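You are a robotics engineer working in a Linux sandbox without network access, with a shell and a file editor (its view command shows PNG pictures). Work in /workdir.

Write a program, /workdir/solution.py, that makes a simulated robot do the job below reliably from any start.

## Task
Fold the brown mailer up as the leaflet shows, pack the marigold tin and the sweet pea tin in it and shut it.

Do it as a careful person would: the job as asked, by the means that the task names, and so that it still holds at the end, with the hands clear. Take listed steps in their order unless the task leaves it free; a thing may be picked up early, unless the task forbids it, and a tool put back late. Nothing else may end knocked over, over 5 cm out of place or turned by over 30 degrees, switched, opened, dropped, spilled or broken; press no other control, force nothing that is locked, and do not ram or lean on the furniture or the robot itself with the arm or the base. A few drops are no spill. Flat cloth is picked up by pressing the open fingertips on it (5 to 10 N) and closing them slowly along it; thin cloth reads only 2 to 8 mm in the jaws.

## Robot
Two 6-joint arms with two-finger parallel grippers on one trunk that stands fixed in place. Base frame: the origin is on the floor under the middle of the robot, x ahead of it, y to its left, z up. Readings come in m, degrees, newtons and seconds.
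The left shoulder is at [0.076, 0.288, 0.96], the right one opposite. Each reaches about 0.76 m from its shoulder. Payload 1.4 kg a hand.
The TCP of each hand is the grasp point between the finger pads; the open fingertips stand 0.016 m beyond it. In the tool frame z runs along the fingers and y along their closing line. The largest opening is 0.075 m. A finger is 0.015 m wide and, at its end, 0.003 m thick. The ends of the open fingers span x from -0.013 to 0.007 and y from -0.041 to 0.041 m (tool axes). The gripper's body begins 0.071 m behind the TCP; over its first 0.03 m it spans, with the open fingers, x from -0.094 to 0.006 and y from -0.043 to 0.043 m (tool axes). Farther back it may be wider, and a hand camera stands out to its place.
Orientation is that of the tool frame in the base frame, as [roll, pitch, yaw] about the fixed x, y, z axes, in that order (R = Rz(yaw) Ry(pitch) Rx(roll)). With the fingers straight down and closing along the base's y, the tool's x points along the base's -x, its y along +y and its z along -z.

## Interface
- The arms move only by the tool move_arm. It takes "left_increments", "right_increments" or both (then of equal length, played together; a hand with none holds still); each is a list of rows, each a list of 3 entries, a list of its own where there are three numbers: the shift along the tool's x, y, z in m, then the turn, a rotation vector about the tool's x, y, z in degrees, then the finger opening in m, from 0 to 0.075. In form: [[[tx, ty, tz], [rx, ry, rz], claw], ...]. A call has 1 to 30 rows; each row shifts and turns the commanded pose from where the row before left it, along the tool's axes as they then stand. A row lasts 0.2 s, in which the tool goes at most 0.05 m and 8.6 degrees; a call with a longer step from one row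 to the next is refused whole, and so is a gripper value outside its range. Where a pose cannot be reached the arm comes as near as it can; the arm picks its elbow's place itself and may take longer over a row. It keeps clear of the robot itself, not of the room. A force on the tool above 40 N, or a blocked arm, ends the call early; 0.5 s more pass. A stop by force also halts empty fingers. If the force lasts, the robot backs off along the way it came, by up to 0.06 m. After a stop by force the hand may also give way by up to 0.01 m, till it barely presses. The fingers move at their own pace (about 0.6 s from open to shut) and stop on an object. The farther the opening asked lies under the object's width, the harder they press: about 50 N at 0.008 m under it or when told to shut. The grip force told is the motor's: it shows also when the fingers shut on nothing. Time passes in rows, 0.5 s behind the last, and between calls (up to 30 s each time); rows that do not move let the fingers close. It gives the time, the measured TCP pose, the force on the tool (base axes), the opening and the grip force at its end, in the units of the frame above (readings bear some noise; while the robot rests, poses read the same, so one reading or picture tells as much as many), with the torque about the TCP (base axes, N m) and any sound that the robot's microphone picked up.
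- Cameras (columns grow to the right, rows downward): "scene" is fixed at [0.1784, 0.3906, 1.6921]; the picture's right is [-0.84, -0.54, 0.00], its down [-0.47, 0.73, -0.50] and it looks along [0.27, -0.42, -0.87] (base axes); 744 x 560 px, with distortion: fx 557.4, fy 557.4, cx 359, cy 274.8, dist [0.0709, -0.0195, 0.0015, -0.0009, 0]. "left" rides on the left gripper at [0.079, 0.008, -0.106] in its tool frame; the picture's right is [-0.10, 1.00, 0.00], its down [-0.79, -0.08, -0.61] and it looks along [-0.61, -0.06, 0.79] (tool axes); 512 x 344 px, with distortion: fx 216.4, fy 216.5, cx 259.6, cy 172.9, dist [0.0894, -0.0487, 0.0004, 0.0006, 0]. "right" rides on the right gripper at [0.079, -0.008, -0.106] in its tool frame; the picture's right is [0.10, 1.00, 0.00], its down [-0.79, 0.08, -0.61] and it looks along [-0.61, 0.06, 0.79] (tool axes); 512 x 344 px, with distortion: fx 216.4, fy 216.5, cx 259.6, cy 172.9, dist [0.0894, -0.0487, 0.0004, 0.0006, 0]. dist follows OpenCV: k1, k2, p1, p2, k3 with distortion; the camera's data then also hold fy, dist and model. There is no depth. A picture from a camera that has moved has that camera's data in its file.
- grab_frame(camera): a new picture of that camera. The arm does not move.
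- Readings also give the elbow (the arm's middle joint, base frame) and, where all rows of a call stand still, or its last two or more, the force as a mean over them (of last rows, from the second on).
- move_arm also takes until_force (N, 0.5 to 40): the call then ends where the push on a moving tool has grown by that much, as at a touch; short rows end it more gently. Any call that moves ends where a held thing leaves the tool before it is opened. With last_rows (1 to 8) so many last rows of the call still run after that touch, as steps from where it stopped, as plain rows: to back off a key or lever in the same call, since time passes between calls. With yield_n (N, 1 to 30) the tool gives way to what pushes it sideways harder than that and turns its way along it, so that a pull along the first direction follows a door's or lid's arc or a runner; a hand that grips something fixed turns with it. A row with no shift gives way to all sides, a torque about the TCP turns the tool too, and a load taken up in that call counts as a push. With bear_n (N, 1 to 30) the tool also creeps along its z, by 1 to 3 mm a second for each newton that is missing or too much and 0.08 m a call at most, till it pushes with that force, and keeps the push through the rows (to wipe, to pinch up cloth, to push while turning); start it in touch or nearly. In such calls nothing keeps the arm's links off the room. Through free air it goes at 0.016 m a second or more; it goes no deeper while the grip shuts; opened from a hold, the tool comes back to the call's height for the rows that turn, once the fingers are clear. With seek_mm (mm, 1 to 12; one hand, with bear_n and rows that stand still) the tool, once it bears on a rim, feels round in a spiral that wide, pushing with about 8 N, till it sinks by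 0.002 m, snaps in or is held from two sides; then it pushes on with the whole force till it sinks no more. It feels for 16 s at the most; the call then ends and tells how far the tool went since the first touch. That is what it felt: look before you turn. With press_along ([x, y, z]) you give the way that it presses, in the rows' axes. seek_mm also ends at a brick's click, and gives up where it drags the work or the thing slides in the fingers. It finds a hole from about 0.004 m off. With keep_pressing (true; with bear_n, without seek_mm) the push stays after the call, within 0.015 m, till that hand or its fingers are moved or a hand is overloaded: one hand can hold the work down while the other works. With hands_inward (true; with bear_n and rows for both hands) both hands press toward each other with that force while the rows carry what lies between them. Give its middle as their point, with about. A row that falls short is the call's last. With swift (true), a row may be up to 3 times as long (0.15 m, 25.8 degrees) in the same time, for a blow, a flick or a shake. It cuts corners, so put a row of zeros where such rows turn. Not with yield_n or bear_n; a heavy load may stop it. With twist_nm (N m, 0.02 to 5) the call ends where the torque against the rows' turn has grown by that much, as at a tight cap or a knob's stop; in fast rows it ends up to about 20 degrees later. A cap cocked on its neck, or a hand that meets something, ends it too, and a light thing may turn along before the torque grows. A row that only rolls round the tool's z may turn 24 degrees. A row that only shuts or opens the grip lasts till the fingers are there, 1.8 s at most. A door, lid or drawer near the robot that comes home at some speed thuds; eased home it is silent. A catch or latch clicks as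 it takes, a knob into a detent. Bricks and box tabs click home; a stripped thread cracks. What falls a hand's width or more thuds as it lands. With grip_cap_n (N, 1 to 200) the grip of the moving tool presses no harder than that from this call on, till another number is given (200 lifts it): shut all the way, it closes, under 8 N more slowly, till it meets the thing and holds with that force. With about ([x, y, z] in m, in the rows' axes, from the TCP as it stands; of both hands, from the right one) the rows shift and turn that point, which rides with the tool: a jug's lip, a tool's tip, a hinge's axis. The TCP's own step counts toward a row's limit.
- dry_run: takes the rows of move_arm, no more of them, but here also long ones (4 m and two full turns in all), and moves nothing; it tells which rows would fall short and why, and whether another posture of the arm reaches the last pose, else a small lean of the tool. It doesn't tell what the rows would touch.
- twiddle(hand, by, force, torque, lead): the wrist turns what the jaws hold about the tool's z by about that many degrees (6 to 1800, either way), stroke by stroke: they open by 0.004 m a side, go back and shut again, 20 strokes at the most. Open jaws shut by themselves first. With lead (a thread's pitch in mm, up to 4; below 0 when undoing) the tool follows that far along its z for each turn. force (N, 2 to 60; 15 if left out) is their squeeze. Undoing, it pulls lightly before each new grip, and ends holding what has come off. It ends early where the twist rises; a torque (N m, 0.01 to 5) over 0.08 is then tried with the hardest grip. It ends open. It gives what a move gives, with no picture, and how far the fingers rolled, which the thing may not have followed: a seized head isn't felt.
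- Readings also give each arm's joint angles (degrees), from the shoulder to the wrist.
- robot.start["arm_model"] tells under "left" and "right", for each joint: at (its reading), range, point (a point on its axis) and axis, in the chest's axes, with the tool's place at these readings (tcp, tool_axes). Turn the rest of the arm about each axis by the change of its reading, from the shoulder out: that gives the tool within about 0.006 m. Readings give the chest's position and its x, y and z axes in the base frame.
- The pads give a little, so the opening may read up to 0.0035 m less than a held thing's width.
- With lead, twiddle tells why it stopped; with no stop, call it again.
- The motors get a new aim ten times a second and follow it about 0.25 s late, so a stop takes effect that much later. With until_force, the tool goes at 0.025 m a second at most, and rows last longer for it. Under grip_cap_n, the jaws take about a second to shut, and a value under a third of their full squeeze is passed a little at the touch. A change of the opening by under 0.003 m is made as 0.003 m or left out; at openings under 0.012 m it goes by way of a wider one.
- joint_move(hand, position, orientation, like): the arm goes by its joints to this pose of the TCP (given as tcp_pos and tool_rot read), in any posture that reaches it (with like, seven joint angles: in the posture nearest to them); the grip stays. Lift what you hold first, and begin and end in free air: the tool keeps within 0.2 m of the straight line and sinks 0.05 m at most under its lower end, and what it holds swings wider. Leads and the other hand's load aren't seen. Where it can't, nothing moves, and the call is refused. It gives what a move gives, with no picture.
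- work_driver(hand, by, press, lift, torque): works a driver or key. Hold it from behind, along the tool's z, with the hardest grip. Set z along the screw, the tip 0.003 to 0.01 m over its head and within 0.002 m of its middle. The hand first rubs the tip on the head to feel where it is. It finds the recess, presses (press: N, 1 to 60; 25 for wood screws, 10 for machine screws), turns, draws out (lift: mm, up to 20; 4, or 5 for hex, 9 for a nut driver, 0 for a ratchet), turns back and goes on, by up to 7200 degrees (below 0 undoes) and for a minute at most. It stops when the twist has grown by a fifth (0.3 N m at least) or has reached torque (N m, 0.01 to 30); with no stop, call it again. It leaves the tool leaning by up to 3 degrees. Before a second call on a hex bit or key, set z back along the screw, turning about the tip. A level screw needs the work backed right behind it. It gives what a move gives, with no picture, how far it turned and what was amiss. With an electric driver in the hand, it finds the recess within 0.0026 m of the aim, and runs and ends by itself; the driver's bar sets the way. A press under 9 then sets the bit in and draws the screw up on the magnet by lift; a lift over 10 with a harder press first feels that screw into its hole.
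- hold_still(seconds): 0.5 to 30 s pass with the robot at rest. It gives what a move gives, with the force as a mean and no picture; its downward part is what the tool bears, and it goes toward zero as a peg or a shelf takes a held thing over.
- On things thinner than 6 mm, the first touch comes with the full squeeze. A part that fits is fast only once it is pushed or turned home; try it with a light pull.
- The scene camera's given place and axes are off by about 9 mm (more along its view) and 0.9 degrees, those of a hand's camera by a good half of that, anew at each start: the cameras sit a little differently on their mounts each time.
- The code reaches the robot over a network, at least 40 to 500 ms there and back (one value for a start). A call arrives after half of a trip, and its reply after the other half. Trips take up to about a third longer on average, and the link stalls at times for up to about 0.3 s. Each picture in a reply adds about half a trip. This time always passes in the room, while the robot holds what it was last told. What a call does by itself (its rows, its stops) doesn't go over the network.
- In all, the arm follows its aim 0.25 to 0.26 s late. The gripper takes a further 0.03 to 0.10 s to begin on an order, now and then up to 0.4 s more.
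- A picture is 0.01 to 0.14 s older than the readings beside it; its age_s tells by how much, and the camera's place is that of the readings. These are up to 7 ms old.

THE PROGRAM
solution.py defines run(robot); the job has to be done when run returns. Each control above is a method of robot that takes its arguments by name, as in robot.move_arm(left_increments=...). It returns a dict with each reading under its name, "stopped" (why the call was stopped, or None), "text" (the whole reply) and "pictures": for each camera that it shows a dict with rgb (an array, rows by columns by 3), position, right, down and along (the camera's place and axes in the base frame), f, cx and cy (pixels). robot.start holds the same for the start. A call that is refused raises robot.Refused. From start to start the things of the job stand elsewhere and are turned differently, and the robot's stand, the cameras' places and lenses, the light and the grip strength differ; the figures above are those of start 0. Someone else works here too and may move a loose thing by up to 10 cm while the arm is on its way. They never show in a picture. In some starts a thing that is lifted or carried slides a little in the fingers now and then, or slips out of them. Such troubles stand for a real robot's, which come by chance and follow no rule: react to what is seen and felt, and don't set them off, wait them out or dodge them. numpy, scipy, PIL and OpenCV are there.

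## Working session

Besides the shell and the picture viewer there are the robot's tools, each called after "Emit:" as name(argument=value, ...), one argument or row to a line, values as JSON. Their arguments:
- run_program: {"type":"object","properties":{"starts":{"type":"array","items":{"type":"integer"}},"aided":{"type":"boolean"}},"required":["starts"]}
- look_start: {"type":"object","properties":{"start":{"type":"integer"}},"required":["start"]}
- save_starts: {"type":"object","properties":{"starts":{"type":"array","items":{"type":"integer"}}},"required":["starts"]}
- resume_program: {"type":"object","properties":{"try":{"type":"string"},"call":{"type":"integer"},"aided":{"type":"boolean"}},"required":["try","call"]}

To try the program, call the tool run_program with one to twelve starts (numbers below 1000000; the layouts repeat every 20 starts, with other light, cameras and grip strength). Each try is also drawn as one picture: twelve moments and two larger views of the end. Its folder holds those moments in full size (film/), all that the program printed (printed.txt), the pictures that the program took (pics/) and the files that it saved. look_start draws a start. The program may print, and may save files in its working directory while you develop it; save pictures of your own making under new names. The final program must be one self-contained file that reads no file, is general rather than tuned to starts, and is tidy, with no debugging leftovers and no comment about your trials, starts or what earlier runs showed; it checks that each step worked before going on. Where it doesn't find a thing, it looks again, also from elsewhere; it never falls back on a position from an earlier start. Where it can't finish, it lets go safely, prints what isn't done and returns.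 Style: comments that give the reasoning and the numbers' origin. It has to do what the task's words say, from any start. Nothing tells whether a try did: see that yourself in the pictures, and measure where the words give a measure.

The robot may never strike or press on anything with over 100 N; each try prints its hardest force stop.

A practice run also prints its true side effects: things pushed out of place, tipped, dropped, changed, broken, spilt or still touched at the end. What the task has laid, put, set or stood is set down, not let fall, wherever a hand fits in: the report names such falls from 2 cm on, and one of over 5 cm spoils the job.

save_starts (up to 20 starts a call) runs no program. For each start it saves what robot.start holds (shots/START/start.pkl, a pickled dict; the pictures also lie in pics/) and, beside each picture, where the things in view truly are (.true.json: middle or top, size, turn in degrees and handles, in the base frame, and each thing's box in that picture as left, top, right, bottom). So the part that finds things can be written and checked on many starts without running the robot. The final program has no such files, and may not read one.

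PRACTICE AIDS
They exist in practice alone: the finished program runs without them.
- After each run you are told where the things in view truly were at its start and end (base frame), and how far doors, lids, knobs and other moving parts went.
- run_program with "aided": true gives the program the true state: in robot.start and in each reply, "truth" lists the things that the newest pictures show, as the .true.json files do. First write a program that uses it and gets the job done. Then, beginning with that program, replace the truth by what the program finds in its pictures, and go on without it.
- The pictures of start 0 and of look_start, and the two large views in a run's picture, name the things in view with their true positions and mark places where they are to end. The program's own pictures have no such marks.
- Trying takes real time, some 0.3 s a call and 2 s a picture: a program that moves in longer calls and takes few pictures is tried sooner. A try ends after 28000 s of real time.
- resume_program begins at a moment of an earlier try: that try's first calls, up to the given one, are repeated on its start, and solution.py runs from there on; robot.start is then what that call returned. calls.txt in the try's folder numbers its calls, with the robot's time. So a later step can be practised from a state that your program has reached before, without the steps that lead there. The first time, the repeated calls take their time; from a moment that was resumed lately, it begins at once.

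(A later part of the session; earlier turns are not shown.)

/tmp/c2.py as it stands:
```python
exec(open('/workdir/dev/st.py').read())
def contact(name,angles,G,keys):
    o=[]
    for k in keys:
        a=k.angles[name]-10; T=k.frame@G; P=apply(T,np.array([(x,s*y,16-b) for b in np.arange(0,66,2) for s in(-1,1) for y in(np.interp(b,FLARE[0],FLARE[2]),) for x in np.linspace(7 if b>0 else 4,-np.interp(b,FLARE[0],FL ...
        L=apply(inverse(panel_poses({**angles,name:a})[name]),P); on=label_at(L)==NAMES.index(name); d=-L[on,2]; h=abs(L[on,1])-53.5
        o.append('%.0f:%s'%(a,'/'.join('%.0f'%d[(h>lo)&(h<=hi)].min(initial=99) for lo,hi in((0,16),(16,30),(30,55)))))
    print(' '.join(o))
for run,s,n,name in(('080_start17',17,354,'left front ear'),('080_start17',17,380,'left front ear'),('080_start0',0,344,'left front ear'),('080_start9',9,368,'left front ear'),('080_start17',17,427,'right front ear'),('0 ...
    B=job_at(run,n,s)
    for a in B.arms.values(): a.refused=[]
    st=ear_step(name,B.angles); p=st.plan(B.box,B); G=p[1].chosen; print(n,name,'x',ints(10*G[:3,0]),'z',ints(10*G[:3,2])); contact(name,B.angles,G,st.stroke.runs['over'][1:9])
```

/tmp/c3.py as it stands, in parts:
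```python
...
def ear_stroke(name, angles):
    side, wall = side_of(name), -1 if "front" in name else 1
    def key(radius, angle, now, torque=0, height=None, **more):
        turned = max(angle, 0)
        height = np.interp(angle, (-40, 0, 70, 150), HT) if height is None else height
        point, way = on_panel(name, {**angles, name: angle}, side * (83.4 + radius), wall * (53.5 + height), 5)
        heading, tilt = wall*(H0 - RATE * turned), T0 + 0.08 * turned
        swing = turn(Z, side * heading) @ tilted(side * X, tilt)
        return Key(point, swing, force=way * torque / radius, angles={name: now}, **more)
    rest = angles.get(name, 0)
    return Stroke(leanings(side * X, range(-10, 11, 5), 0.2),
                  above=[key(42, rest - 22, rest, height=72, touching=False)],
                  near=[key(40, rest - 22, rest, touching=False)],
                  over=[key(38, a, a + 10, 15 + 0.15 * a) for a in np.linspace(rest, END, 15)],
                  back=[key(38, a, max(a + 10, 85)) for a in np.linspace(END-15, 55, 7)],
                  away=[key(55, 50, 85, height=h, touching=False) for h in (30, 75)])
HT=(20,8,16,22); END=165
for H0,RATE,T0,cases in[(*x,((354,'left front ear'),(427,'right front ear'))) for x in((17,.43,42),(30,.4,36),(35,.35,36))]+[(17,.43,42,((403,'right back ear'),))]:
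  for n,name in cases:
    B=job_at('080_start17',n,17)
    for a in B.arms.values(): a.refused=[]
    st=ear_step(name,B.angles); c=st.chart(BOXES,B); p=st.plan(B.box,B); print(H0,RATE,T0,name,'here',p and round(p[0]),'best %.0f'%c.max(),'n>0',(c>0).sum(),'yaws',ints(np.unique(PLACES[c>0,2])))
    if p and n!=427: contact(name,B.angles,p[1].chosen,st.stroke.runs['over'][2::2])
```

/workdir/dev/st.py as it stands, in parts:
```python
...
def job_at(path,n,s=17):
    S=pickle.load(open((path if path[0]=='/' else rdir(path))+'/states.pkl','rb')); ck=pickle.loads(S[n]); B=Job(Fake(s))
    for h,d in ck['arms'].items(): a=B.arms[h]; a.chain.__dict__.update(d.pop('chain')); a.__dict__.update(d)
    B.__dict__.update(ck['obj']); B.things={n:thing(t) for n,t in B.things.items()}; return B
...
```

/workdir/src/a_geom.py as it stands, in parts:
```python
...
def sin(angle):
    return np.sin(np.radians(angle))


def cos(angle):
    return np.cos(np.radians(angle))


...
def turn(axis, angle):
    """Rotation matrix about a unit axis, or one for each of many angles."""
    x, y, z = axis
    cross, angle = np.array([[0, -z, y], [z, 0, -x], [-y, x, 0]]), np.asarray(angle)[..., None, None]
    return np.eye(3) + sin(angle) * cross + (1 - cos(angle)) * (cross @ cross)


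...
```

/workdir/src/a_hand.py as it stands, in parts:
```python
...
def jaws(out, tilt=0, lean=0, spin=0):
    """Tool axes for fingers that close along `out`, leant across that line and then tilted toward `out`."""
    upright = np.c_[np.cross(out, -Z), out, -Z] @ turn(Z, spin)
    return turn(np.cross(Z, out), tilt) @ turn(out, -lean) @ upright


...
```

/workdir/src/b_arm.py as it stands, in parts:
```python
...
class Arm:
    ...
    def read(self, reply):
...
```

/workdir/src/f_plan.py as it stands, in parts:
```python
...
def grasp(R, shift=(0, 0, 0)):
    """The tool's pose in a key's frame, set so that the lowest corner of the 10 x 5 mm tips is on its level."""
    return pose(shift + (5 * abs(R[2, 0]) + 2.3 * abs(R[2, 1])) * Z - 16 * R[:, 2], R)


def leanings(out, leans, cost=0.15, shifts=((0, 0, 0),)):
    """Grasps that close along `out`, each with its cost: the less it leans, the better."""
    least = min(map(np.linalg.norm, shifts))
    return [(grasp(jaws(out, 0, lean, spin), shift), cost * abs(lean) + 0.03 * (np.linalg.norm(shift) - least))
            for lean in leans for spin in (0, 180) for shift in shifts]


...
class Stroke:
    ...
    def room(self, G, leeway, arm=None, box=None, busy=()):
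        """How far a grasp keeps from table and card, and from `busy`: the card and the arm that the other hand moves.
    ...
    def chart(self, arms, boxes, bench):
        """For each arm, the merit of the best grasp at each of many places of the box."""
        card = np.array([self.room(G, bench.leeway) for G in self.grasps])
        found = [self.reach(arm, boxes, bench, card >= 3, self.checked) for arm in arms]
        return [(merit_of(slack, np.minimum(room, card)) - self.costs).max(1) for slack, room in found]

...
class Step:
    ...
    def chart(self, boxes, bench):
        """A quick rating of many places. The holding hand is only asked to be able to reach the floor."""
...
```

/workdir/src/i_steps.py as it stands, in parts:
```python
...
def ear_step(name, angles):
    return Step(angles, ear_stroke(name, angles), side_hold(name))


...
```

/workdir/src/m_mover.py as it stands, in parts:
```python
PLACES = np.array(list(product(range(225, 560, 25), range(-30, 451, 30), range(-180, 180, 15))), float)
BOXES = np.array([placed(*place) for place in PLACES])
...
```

```bash
cd /workdir; cat > /tmp/c4.py <<'E'
exec(open('/tmp/c3.py').read().split('for H0,RATE')[0].replace("T0 + 0.08 * turned","T0 + TR * turned").replace("leanings(side * X, range(-10, 11, 5), 0.2)","[(grasp(turn(Z,side*s)@jaws(-side*Y,0,0,0) if 0 else np.c_[side*cos(s)*X+sin(s)*Y,np.cross(-Z,side*cos(s)*X+sin(s)*Y),-Z]),0) for s in SP]"))
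B=job_at('080_start17',354,17); name='left front ear'; HT=(20,8,16,22); END=162
for a in B.arms.values(): a.refused=[]
for H0,RATE,T0,TR in((35,.3,33,0),(45,.35,30,0),(50,.4,28,0)):
  for s in(0,45,90,120,150,180):
    SP=[s]; S=ear_step(name,B.angles); st=S.stroke; G=st.grasps[0]; c=S.chart(BOXES,B) if st.room(G,0)>=3 else np.zeros(len(PLACES))-99
    print(H0,s,'room %.0f'%st.room(G,0),'best %.0f'%c.max(),(c>0).sum(),end=' '); contact(name,B.angles,G,st.runs['over'][3:8:2]+st.runs['over'][10::4])
E
OMP_NUM_THREADS=1 python3 /tmp/c4.py
```

```text
35 0 room 7 best 7 301 6:-0/-2/-6 34:-1/-2/-4 63:5/-1/-1 105:99/-1/-1 162:99/0/-1
35 45 room -5 best -99 0 6:2/4/6 34:2/2/5 63:3/1/2 105:99/-1/-2 162:99/-2/-9
35 90 room -1 best -99 0 6:-1/0/3 34:0/1/6 63:6/2/8 105:99/1/4 162:99/-3/-12
35 120 room -9 best -99 0 6:-1/-0/5 34:1/-1/5 63:4/0/5 105:99/3/6 162:99/-2/-9
35 150 room 8 best 6 18 6:-1/0/7 34:-1/-0/7 63:4/-0/5 105:10/1/4 162:99/2/4
35 180 room 12 best 12 75 6:-0/1/3 34:1/-1/5 63:5/-0/6 105:9/-0/4 162:99/0/1
45 0 room 6 best 6 278 6:-1/-3/-7 34:-1/-3/-5 63:5/-2/-3 105:99/-1/-3 162:99/0/-1
45 45 room -4 best -99 0 6:3/4/6 34:1/1/2 63:3/0/-1 105:99/-1/-3 162:99/-3/-10
45 90 room -3 best -99 0 6:-1/1/4 34:1/2/6 63:7/3/8 105:99/1/1 162:99/-3/-13
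45 120 room -8 best -99 0 6:-1/-0/4 34:1/-1/5 63:4/1/5 105:99/3/6 162:99/-2/-11
45 150 room 6 best 3 4 6:-1/1/7 34:-0/-1/6 63:4/-1/5 105:10/1/3 162:99/2/3
45 180 room 12 best 12 56 6:-1/0/4 34:1/-1/5 63:5/-0/5 105:9/-1/3 162:99/0/1
50 0 room -3 best -99 0 6:-1/-4/-8 34:-1/-3/-5 63:3/-2/-4 105:99/-2/-3 162:99/-0/-1
50 45 room -4 best -99 0 6:2/3/5 34:1/1/-0 63:3/-1/-3 105:99/-2/-5 162:99/-3/-10
50 90 room -3 best -99 0 6:-0/1/4 34:1/2/6 63:7/3/8 105:99/1/0 162:99/-3/-11
50 120 room -8 best -99 0 6:-1/-0/4 34:1/-1/5 63:4/1/5 105:99/3/6 162:99/-2/-10
50 150 room 7 best 3 5 6:-1/1/6 34:-0/-1/5 63:4/-1/4 105:10/0/3 162:99/3/4
50 180 room 12 best 12 46 6:-1/0/4 34:1/-1/5 63:3/-0/5 105:9/-1/2 162:99/0/1
```

```bash
cd /workdir; ls; wc -l src/*.py; cat mk.sh
```

```text
ck.py
dev
mk.sh
mock.py
mockall.sh
mockpre.txt
old
pics
runs
shots
solution.py
src
start0
    98 src/a_geom.py
    84 src/a_hand.py
   294 src/b_arm.py
   103 src/c_model.py
    77 src/d_cam.py
   167 src/d_fit.py
    50 src/e_flat.py
    47 src/e_state.py
    69 src/e_things.py
   205 src/f_plan.py
   343 src/g_strokes.py
   136 src/h_bench.py
    58 src/i_steps.py
    93 src/l_watch.py
   157 src/l_xsurvey.py
   159 src/m_mover.py
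   167 src/n_job.py
   125 src/o_run.py
    16 src/pre.py
    13 src/t1.py
    19 src/t2.py
    43 src/x_dev.py
     2 src/y_ck.py
    94 src/z1.py
  2619 total
#!/bin/bash
cd /workdir/src; cat [a-w]_*.py x_dev.py "$@" > ../solution.py
```

```bash
cd /workdir; cat src/g_strokes.py
```

```text
FRONT, BACK = -Y, Y
# The flaps that are prised off the table: a point of the free edge, the way out over it, and how far off the crease is.
PRISED = {"left inner": ((-193, 0), -X, 50.3), "right inner": ((193, 0), X, 50.3),
          "front": ((25, -105.4), FRONT, 51.9), "tuck": ((0, 257), BACK, 47.2)}
HOOKED = 55     # a side flap whose two upper creases add up to more than this has been rolled over before


def side_of(name):
    return 1 if name.startswith("right") else -1


def tilted(out, tilt):
    return turn(np.cross(Z, out), tilt)


def blend(table, count):
    """Rows of numbers filled in evenly, `count` steps from each given row to the next."""
    table = np.array(table, float)
    return [row for a, b in zip(table, table[1:]) for row in np.linspace(a, b, count + 1)[1:]]


def prise_key(name, notches, reach, tilt, height=CARD, press=0, **more):
    """The jaws so many notches wider than a flap, the outer tip `reach` beyond its edge, then tilted about the inner tip."""
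    edge, out, length = PRISED[name]
    gap, swing = length + notches * NOTCH, tilted(out, tilt)
    pivot = vec(*edge, height) + (reach - gap - FINGER) * out
    return Key(pivot + swing @ out * (gap / 2 + FINGER), swing, gap, -press * Z, **more)


def prise_roll(name, notches):
    return [prise_key(name, notches, 0, -angle, press=16, angles={name: angle}) for angle in (5, 21, 37)]


def prise_stroke(name):
    """Starts a flap that lies flat. One fingertip presses the card at the crease, the other stands on the table
    and is shut against the flap's edge; then the hand rolls about the crease and friction carries the edge up.
    From 37 degrees the flap sinks back to about 13. The hand lands 3 degrees tilted, as the outer tip stands lower."""
    key, up = partial(prise_key, name, 7), dict(angles={name: 14})
    return Stroke(leanings(PRISED[name][1], range(-24, 25, 6), 0.3), above=[key(7, 3, 45, touching=False)],
                  near=[key(7, 3, 10)], land=[key(7, 3, press=22)], roll=prise_roll(name, 0),
                  away=[key(19, -37, press=4, **up), key(19, -37, 12, **up), key(19, -18, 50, **up)])


def hold_stroke(spot, shifts):
    """Shut fingertips press the floor on the table, hard enough for some 7 N of friction."""
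    above = [Key(spot + 75 * Z, touching=False)]
    return Stroke(pointings(range(0, 56, 11), shifts), above=above, near=[Key(spot + 10 * Z)],
                  press=[Key(spot), Key(spot + CARD * Z, force=-12 * Z)], away=[Key(spot + 10 * Z)] + above)


def wedge_runs(edge, out):
    """Shut fingers, laid low, slide under an edge that has been prised up."""
    key = lambda reach, height, **more: Key(edge + reach * out + (height + 2.4) * Z, tilted(out, WEDGE), **more)
    return dict(above=[key(16, 45, touching=False)], near=[key(12, 8), key(7, 0.5)], under=[key(-5, 0.5)])


def wall_key(name, out, along, radius, angle, tilt, pushing=True, **others):
    """A fingertip on the outer face of the front or back wall."""
    angles = {name: angle, **others}
    point, way = on_panel(name, angles, along, out[1] * (53.5 + radius), FINGER)
    # The crease takes about 50 N mm to start and twice that when folded right over; past 140 degrees
    # the flat ears meet the side flaps and have to be bent back as well.
    torque = 45 + 0.35 * angle + 7.5 * max(angle - 138, 0)
    return Key(point, tilted(out, tilt), force=pushing * way * torque / radius, angles=angles)


def overfold_runs(name, out, along, first, others=lambda angle: {}):
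    """Card springs back by up to 66 degrees, so a wall that is to stand has to go to about 150."""
    key = lambda angle, pushing: wall_key(name, out, along, 41, angle, 50, pushing, **others(angle))
    stands = {name: 91, **others(91), **{f'{side} {name} ear': -30 for side in ('left', 'right')}}
    back = [key(a, False) for a in np.linspace(155, 70, 9)]
    for left in back[-3:]:
        left.angles = stands
    clear = vec(along, 0, 0) + 90 * out
    return dict(over=[key(a, True) for a in np.linspace(first, 165, 13)], back=back,
                away=[Key(clear + h * Z, tilted(out, 50), angles=stands, touching=False) for h in (40, 70)])


def front_stroke():
    along = 25      # beside the notch
    rise = [wall_key("front", FRONT, along, *row) for row in blend([(47, 5, WEDGE), (46, 35, WEDGE), (42, 65, 50)], 4)]
    return Stroke(leanings(FRONT, range(-30, 31, 10)), **wedge_runs(vec(along, -105.4, 0), FRONT), rise=rise,
                  **overfold_runs("front", FRONT, along, 72))


def back_stroke():
    """The back wall has no free edge. So the fingertip lifts the tuck's edge, and slides down under lid and
    wall as these get steep enough to make room for the hand."""
    rise = []
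    for v, back, lid, tuck in blend([(252, 0, 0, 12), (250, 16, 15, 15), (200, 24, 22, 12), (155, 46, 21, 12),
                                     (97, 66, 8, 12)], 5):
        angles = dict(back=back, lid=lid, tuck=tuck)
        point, way = on_panel("tuck" if v > 209.8 else "lid" if v > 105.4 else "back", angles, 0, v, FINGER)
        rise.append(Key(point, tilted(BACK, WEDGE), force=way * (60 + 0.35 * back) / (v - 53.5), angles=angles))
    # In the end the lid comes to lie on the hand that holds the floor, and gives a little there.
    lid = lambda angle: dict(lid=np.clip(132 - angle, -33, 6), tuck=np.clip(140 - angle, -14, 11))
    return Stroke(leanings(BACK, range(-30, 31, 10)), **wedge_runs(vec(0, 257, 0), BACK), rise=rise,
                  **overfold_runs("back", BACK, 0, 72, lid))


def ear_stroke(name, angles):
    """A fingertip sweeps the ear round its upright crease, and so far on that it springs back to square.

    It pushes low down and leans away from the ear: a push higher up would tip the wall in and jam the ear on the
    side flap. Behind, the hand has to come in under the lid's wing, and turns along to bring its wide side past it.
    """
    side, wall = side_of(name), -1 if "front" in name else 1

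    def key(radius, angle, now, torque=0, height=None, **more):
        turned = max(angle, 0)
        height = np.interp(angle, (-40, 0, 70, 150), (20, 10, 10, 22)) if height is None else height
        point, way = on_panel(name, {**angles, name: angle}, side * (83.4 + radius), wall * (53.5 + height), 5)
        heading, tilt = (17 - 0.43 * turned, 42 + 0.08 * turned) if wall > 0 else (0.3 * turned - 35, 35)
        swing = turn(Z, side * heading) @ tilted(side * X, tilt)
        return Key(point, swing, force=way * torque / radius, angles={name: now}, **more)

    rest = angles.get(name, 0)
    return Stroke(leanings(side * X, range(-10, 11, 5), 0.2) if wall > 0 else pointings((0, 8), cost=0.3),
                  above=[key(42, rest - 22, rest, height=72, touching=False)],
                  near=[key(40, rest - 22, rest, touching=False)],
                  over=[key(38, a, a + 10, 15 + 0.15 * a) for a in np.linspace(rest, 155, 15)],
                  back=[key(38, a, max(a + 10, 85)) for a in np.linspace(140, 55, 7)],
                  away=[key(55, 50, 85, height=h, touching=False) for h in (30, 75)])


def square_stroke(name, angles):
    """Folding the ears tips their wall outward, and they then stand too high for a side flap to roll over them.
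    So the jaws take one of them by its faces, and turn it with the wall till it stands on the floor."""
    out, now = FRONT if name == "front" else BACK, min(angles[name], 88)

    def key(angle, height=28, gap=CARD, press=0, **more):
        swing = tilted(out, 90 - angle)
        return Key(53.5 * out + swing @ (height * Z - 27 * out), swing, gap, -press * Z, {name: min(angle, 90)}, **more)

    return Stroke(leanings(X, range(-56, 57, 8), 0.1, [(-84, 0, 0), (84, 0, 0)]),
                  above=[key(now, 75, 30, touching=False)], near=[key(now, gap=30)], shut=[key(now)],
                  right=[key(angle, press=3) for angle in np.linspace(now, 95, 5)[1:]],
                  away=[key(90, height, 30, touching=height < 50) for height in (28, 75)])


def side_angles(side, outer, top, inner):
    """Once a side flap is upright, it holds the ears square, and they hold the front and back wall."""
    held = dict.fromkeys(("front", "back", f"{side} front ear", f"{side} back ear"), 90) if outer >= 90 else {}
    return {**held, f"{side} outer": min(outer, 90), f"{side} top": top, f"{side} inner": inner}


def flap_key(side, radius, outer, top, inner, tilt, gap=0, off=0, **more):
    """The inner fingertip on the side flap's last panel, or `off` it."""
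    out, angles = side_of(side) * X, side_angles(side, outer, top, inner)
    point, way = on_panel(f"{side} inner", {**angles, f"{side} outer": outer}, out[0] * (142.7 + radius), 0, 1.2 + off)
    swing, force = tilted(out, tilt), (off == 0) * way * (35 + 0.25 * inner) / radius
    return Key(point + swing @ out * (gap + FINGER) / 2, swing, gap, force, angles, **more)


def side_grasps(side):
    return leanings(side_of(side) * X, range(-48, 49, 6), 0.1, [(0, v, 0) for v in (-20, -10, 0, 10, 20)])


def flap_stroke(side):
    """Raises the side flap until the outer wall stands against the ears. Let go, it sinks back to about 50 degrees."""
    out, sunk = side_of(side) * X, (50, 14, 14)
    rise = blend([(45, 0, 0, 12, WEDGE), (44, 25, 6, 17, WEDGE), (42, 60, 16, 26, 45), (38, 95, 30, 30, 30)], 5)
    return Stroke(side_grasps(side), **wedge_runs(193 * out, out), rise=[flap_key(side, *row) for row in rise],
                  back=[flap_key(side, *row, off=2) for row in blend([rise[-1], (35, *sunk, 35)], 5)],
                  away=[flap_key(side, r, *sunk, 35, off=25, touching=False) for r in (35, 60)])


def roll_stroke(side, angles):
    """The inner of two open fingers rolls the flap over the ears. The jaws come down astride the wall, which takes
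    the inner wall down. Shut lightly and slid down the wall, they drag its tabs into the floor's slots.

    A flap that has been rolled before and has sprung out again stays hooked. Then the outer finger raises the wall.
    """
    out, (outer, top, inner) = side_of(side) * X, (angles[f"{side} {part}"] for part in ("outer", "top", "inner"))

    def astride(height, gap, top, inner, down=0):
        """The outer finger lies along the wall's outer face, at u = 86.5."""
        return Key((86.5 - gap / 2) * out + height * Z, gap=gap, force=-down * Z, angles=side_angles(side, 90, top, inner))

    def propping(outer, tilt, gap, hook, back=0, **more):
        """The outer fingertip on the outer wall, or drawn `back` from it."""
        swing, folds = tilted(out, tilt), side_angles(side, outer, hook / 2, hook / 2)
        point, way = on_panel(f"{side} outer", folds, out[0] * 126, 0, 1.2 + (back > 0) * 6)
        return Key(point + swing @ (back * Z - (gap + FINGER) / 2 * out), swing, gap, (back == 0) * 2 * way, folds, **more)

    if top + inner < HOOKED:
        now = min(outer, 88), top, inner
        over = blend([(27, *now, 30), (27, 92, 28, 24, 20), (27, 92, 48, 42, 5), (28, 92, 58, 52, 0)], 5)
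        first = dict(above=[flap_key(side, 70, *now, 30, 46, 25, touching=False)],
                     near=[flap_key(side, 27, *now, 30, 46, 18, touching=False)], over=[flap_key(side, *row, 46) for row in over])
    else:
        now, hook = min(outer, 88), partial(max, top + inner)
        over = blend([(now, WEDGE, 75, hook(0)), (90, WEDGE, 75, hook(0)), (90, 48, 50, hook(62)), (90, 28, 42, hook(82)),
                      (90, 8, 39, hook(106))], 4)
        first = dict(above=[propping(now, WEDGE, 75, hook(0), 55, touching=False)],
                     near=[propping(now, WEDGE, 75, hook(0), 1)], over=[propping(*row) for row in over])
    done = side_angles(side, 90, 90, 90)
    return Stroke(side_grasps(side), **first,
                  down=[astride(32, 40, 66, 62, 2), astride(15, 37, 74, 70, 2)],
                  shut=[astride(h, gap, 94 - 0.55 * gap, 94.5 - 0.65 * gap) for h, gap in ((15, 27), (24, 17), (27, 7))],
                  home=[astride(h, 6.5, 90, 90, down) for h, down in ((25, 10), (21, 14))],
                  away=[Key(83.3 * out + h * Z, gap=30, angles=done, touching=h < 50) for h in (22, 75)])


def home_stroke(side):
    """Shut fingertips, set with their width across a side wall, press on its top."""
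    key = lambda height, **more: Key(vec(83.3 * side_of(side), 0, 53.5 + height), **more)
    return Stroke(leanings(BACK, range(-24, 25, 8), 0.3, [(0, v, 0) for v in (-20, -10, 0)]), above=[key(50, touching=False)],
                  near=[key(8)], press=[key(1), key(0, force=-18 * Z)], away=[key(8), key(50, touching=False)])


def wing_stroke(side, angles):
    """The front one of two open fingers sweeps the wing round, low down so that the lid does not fold instead.
    Then the other finger is behind the lid, and the jaws fold the wing right over."""
    name, sign, lid = f"{side} wing", side_of(side), angles["lid"]

    def key(fold, radius, gap, give=0, height=44, off=0, **more):
        folds = {"back": 90, "lid": lid + give, name: fold}
        point, way = on_panel(name, folds, sign * (78 + radius), 105.4 + height, 1.5 + off)
        force = (off == 0 and fold < 135) * way * (35 + 0.2 * fold) / radius
        return Key(point + (gap + FINGER) / 2 * BACK, gap=gap, force=force, angles=folds, **more)

    rest = angles.get(name, 0)
    sweep = blend([(rest, 28, 48, 0, 36), (max(rest, 35), 30, 48, 14, 38), (max(rest, 65), 32, 48, 12, 42),
                   (100, 31, 48, 4, 44), (125, 29, 42, 0, 44)], 3)
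    shut = [key(fold, 28, gap) for fold, gap in ((140, 22), (160, 12), (172, 6))]
    away = [Key(vec(sign * u, 40, w), gap=70, angles={name: 95}, touching=u < 120) for u, w in ((62, 92), (100, 105), (135, 135))]
    above, near = (key(rest, 28, 48, 0, 36, 18, touching=False) for _ in range(2))
    above.frame[:3, 3] += 40 * sign * X + 30 * Z
    return Stroke(leanings(BACK, [sign * lean for lean in range(-80, -49, 5)], 0), above=[above], near=[near],
                  sweep=[key(*row) for row in sweep], shut=shut, away=away)


def tuck_stroke(angles):
    """The jaws take the tuck by its faces and bend it to 105 degrees. It must not go further: it is the tuck's
    spring against the front wall that keeps the lid shut. The lid is bent back meanwhile, which spares the wrist
    a wide swing and leaves room for packing."""
    def key(lid, tuck, radius=31, gap=CARD, **more):
        folds = dict(back=90, lid=lid, tuck=tuck)
        T = panel_poses(folds)["tuck"]
        return Key(apply(T, (0, 209.8 + radius, CARD / 2)), T[:3, :3] @ turn(X, -90), gap, angles=folds, **more)

    lid, tuck = angles["lid"], angles["tuck"]
    return Stroke(leanings(Y, range(-60, 61, 10), 0.05, [(u, 0, 0) for u in (-40, 0, 40)]),
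                  above=[key(lid, tuck, 80, gap=55, touching=False)], near=[key(lid, tuck, gap=55)], shut=[key(lid, tuck)],
                  bend=[key(*row) for row in blend([(lid, tuck), (-62, 105)], 10)],
                  back=[key(*row) for row in blend([(-62, 105), (-29, 58)], 5)],
                  away=[key(-29, 58, r, gap=40, touching=r < 50) for r in (31, 80)])


def tin_stroke(spot, grasps, opening, lift):
    """Down to a tin's place and up again, with the fingertips at half its height."""
    key = lambda height: Key(spot + (TIN_HEIGHT / 2 + height) * Z, gap=opening, touching=False)
    return Stroke(grasps, above=[key(lift)], near=[key(30), key(8)], down=[key(0)], away=[key(0), key(30), key(lift)])


def tin_grasps(axes):
    """The pads' middles, 6 mm behind the tips, lie on the tin's axis."""
    return [(grasp(R, 6 * R[:, 2] * [1, 1, 0]), 12 + 12 * R[2, 2]) for R in axes]


def tuck_key(lid, tuck, spare=6, off=0, **more):
    """The front finger on the tuck's outer face, or `off` it; the hand so tilted that the other is `spare` over the lid."""
    folds, gap, radius = dict(back=90, lid=lid, tuck=tuck), 40, 33
    point, way = on_panel("tuck", folds, 0, 209.8 + radius, 1 + off)
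    swing = tilted(FRONT, np.degrees(np.arcsin((radius * sin(tuck) + spare) / gap)) + lid - 90)
    push = (off == 0) * np.clip(0.045 * (tuck - 55), 0, 2.6)
    # Past a right angle that push tends to open the lid, which the other finger, 55 mm from the hinge, has to make up for.
    down = (tuck > 90) * max(45 - push * (radius + 104.4 * cos(tuck)), 0) / 55
    return Key(point + swing @ BACK * gap / 2, swing, gap, push * way + down * on_panel("lid", folds, 0, 0)[1], folds, **more)


def lower_stroke(angles):
    """Folds the lid half down, so that it springs back to about 25 degrees and leaves room for a hand behind it."""
    def key(lid, tuck, off=0, **more):
        point = on_panel("tuck", dict(back=90, lid=lid, tuck=tuck), 0, 209.8 + 34, FINGER + off)[0]
        return Key(point, tilted(FRONT, 0.3 * (lid + tuck) - 14), angles=dict(lid=lid, tuck=tuck), **more)

    lid, tuck = angles["lid"], angles["tuck"]
    return Stroke(leanings(FRONT, range(-40, 41, 10), 0.1), above=[key(lid, tuck, 40, touching=False)],
                  near=[key(lid, tuck, 12, touching=False)], draw=[key(*row) for row in blend([(lid, tuck), (58, tuck + 12)], 10)],
                  away=[key(a, tuck, off) for a, off in ((50, 2), (38, 2), (25, 4), (25, 45))])


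def lid_stroke(angles):
    """The front one of two open fingers bends the tuck in while the other keeps the lid from rising. Once the tuck
    is inside, the front finger rises over the wall and lets it go, and the finger on top presses the lid home.

    At first the lid has to give way faster than the tuck, or the fingertip would slip toward the crease. The tuck's
    edge clears the front wall from a bend of 102 degrees on; 130 is aimed at, as each mm of play costs two.
    """
    def on_top(lid, tilt, gap, down, off=0, **more):
        folds, swing = dict(back=90, lid=lid, tuck=min(180 - lid, 105)), tilted(FRONT, tilt)
        return Key(on_panel("lid", folds, 0, 160, off)[0] + swing @ FRONT * gap / 2, swing, gap, -down * Z, folds, **more)

    lid, tuck = angles["lid"], angles["tuck"]
    low = min(lid + 22, 53)
    draw = blend([(lid, tuck, 6), (low, tuck + 13, 5), (low + 2, max(tuck + 20, 85), 3), (low + 3, 130, 1), (72, 130, 1)], 4)
    return Stroke(leanings(FRONT, range(-40, 41, 10), 0.1), above=[tuck_key(lid, tuck, off=40, touching=False)],
                  near=[tuck_key(lid, tuck, off=12, touching=False)], draw=[tuck_key(*row) for row in draw],
                  press=[on_top(72, 12, 46, 1.5), on_top(72, 3, 66, 1.5), on_top(82, 1, 66, 3), on_top(91, 0, 66, 6)],
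                  away=[on_top(90, 0, 66, 0, off, touching=off < 50) for off in (0, 10, 60)])


def stop_stroke():
    """Shut fingertips stand against the back wall, so that the box cannot slide away from a push on the tuck."""
    key = lambda off, height, **more: Key(vec(0, 54.3 + off, height), **more)
    clear = [key(15, 35, touching=False), key(30, 70, touching=False)]
    return Stroke(pointings(range(11, 67, 11)), above=clear[1:], near=clear[:1], press=[key(1.5, 38)], away=clear)


def carry_stroke(way, grasps, point, swing=np.eye(3)):
    """The jaws take standing card by its faces, and slide the box along `way`, its poses in its present frame."""
    key = lambda height, moved=np.eye(4), gap=CARD, **more: Key(point + height * swing[:, 2], swing, gap, moved=moved, **more)
    return Stroke(grasps, above=[key(55, gap=40, touching=False)], near=[key(0, gap=40)], shut=[key(0)],
                  slide=[key(3, T) for T in way[:-1]] + [key(0, way[-1])],
                  away=[key(height, way[-1], gap=30, touching=height == 0) for height in (0, 55)])


def wall_carry(way, sides):
    """By the front wall, or by a finished side wall. With a way that goes nowhere the jaws just hold the box."""
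    grasps = leanings(FRONT, range(-50, 51, 10), 0.1, [(u, -54, 0) for u in (-45, -25, 25, 45)])
    grasps += leanings(X, range(-50, 51, 10), 0.1, [(u, v, 0) for u in (-83, 83) for v in (-25, 0)]) * sides
    return carry_stroke(way, grasps, 27 * Z)


def tuck_carry(way, angles):
    """By the tuck, while the lid stands up. The empty box is so light that the creases below hardly give."""
    T = panel_poses(angles)["tuck"]
    grasps = leanings(Y, range(-50, 51, 10), 0.1, [(u, 0, 0) for u in (-30, 0, 30)])
    return carry_stroke(way, grasps, apply(T, (0, 232, CARD / 2)), T[:3, :3] @ turn(X, -90))


def drag_stroke(way, spot):
    """Shut fingertips press the flat blank at a spot, and draw that along `way`, the blank's poses in its present frame.
    The hand does not turn along. The card's friction on the table is some 0.45 of the press."""
    key = lambda height, moved=np.eye(4), **more: Key(spot + height * Z, moved[:3, :3].T, moved=moved, **more)
    moves = np.diff([apply(T, spot) for T in [np.eye(4), *way]], axis=0)
    slide = [key(CARD, T, force=10 * (0.45 * move / max(np.linalg.norm(move), 2) - Z)) for T, move in zip(way, moves)]
    return Stroke(pointings((0, 12, 24)), above=[key(60, touching=False)], near=[key(10)], press=[key(CARD, force=-10 * Z)],
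                  slide=slide, away=[key(h, way[-1]) for h in (CARD, 10, 60)])
```

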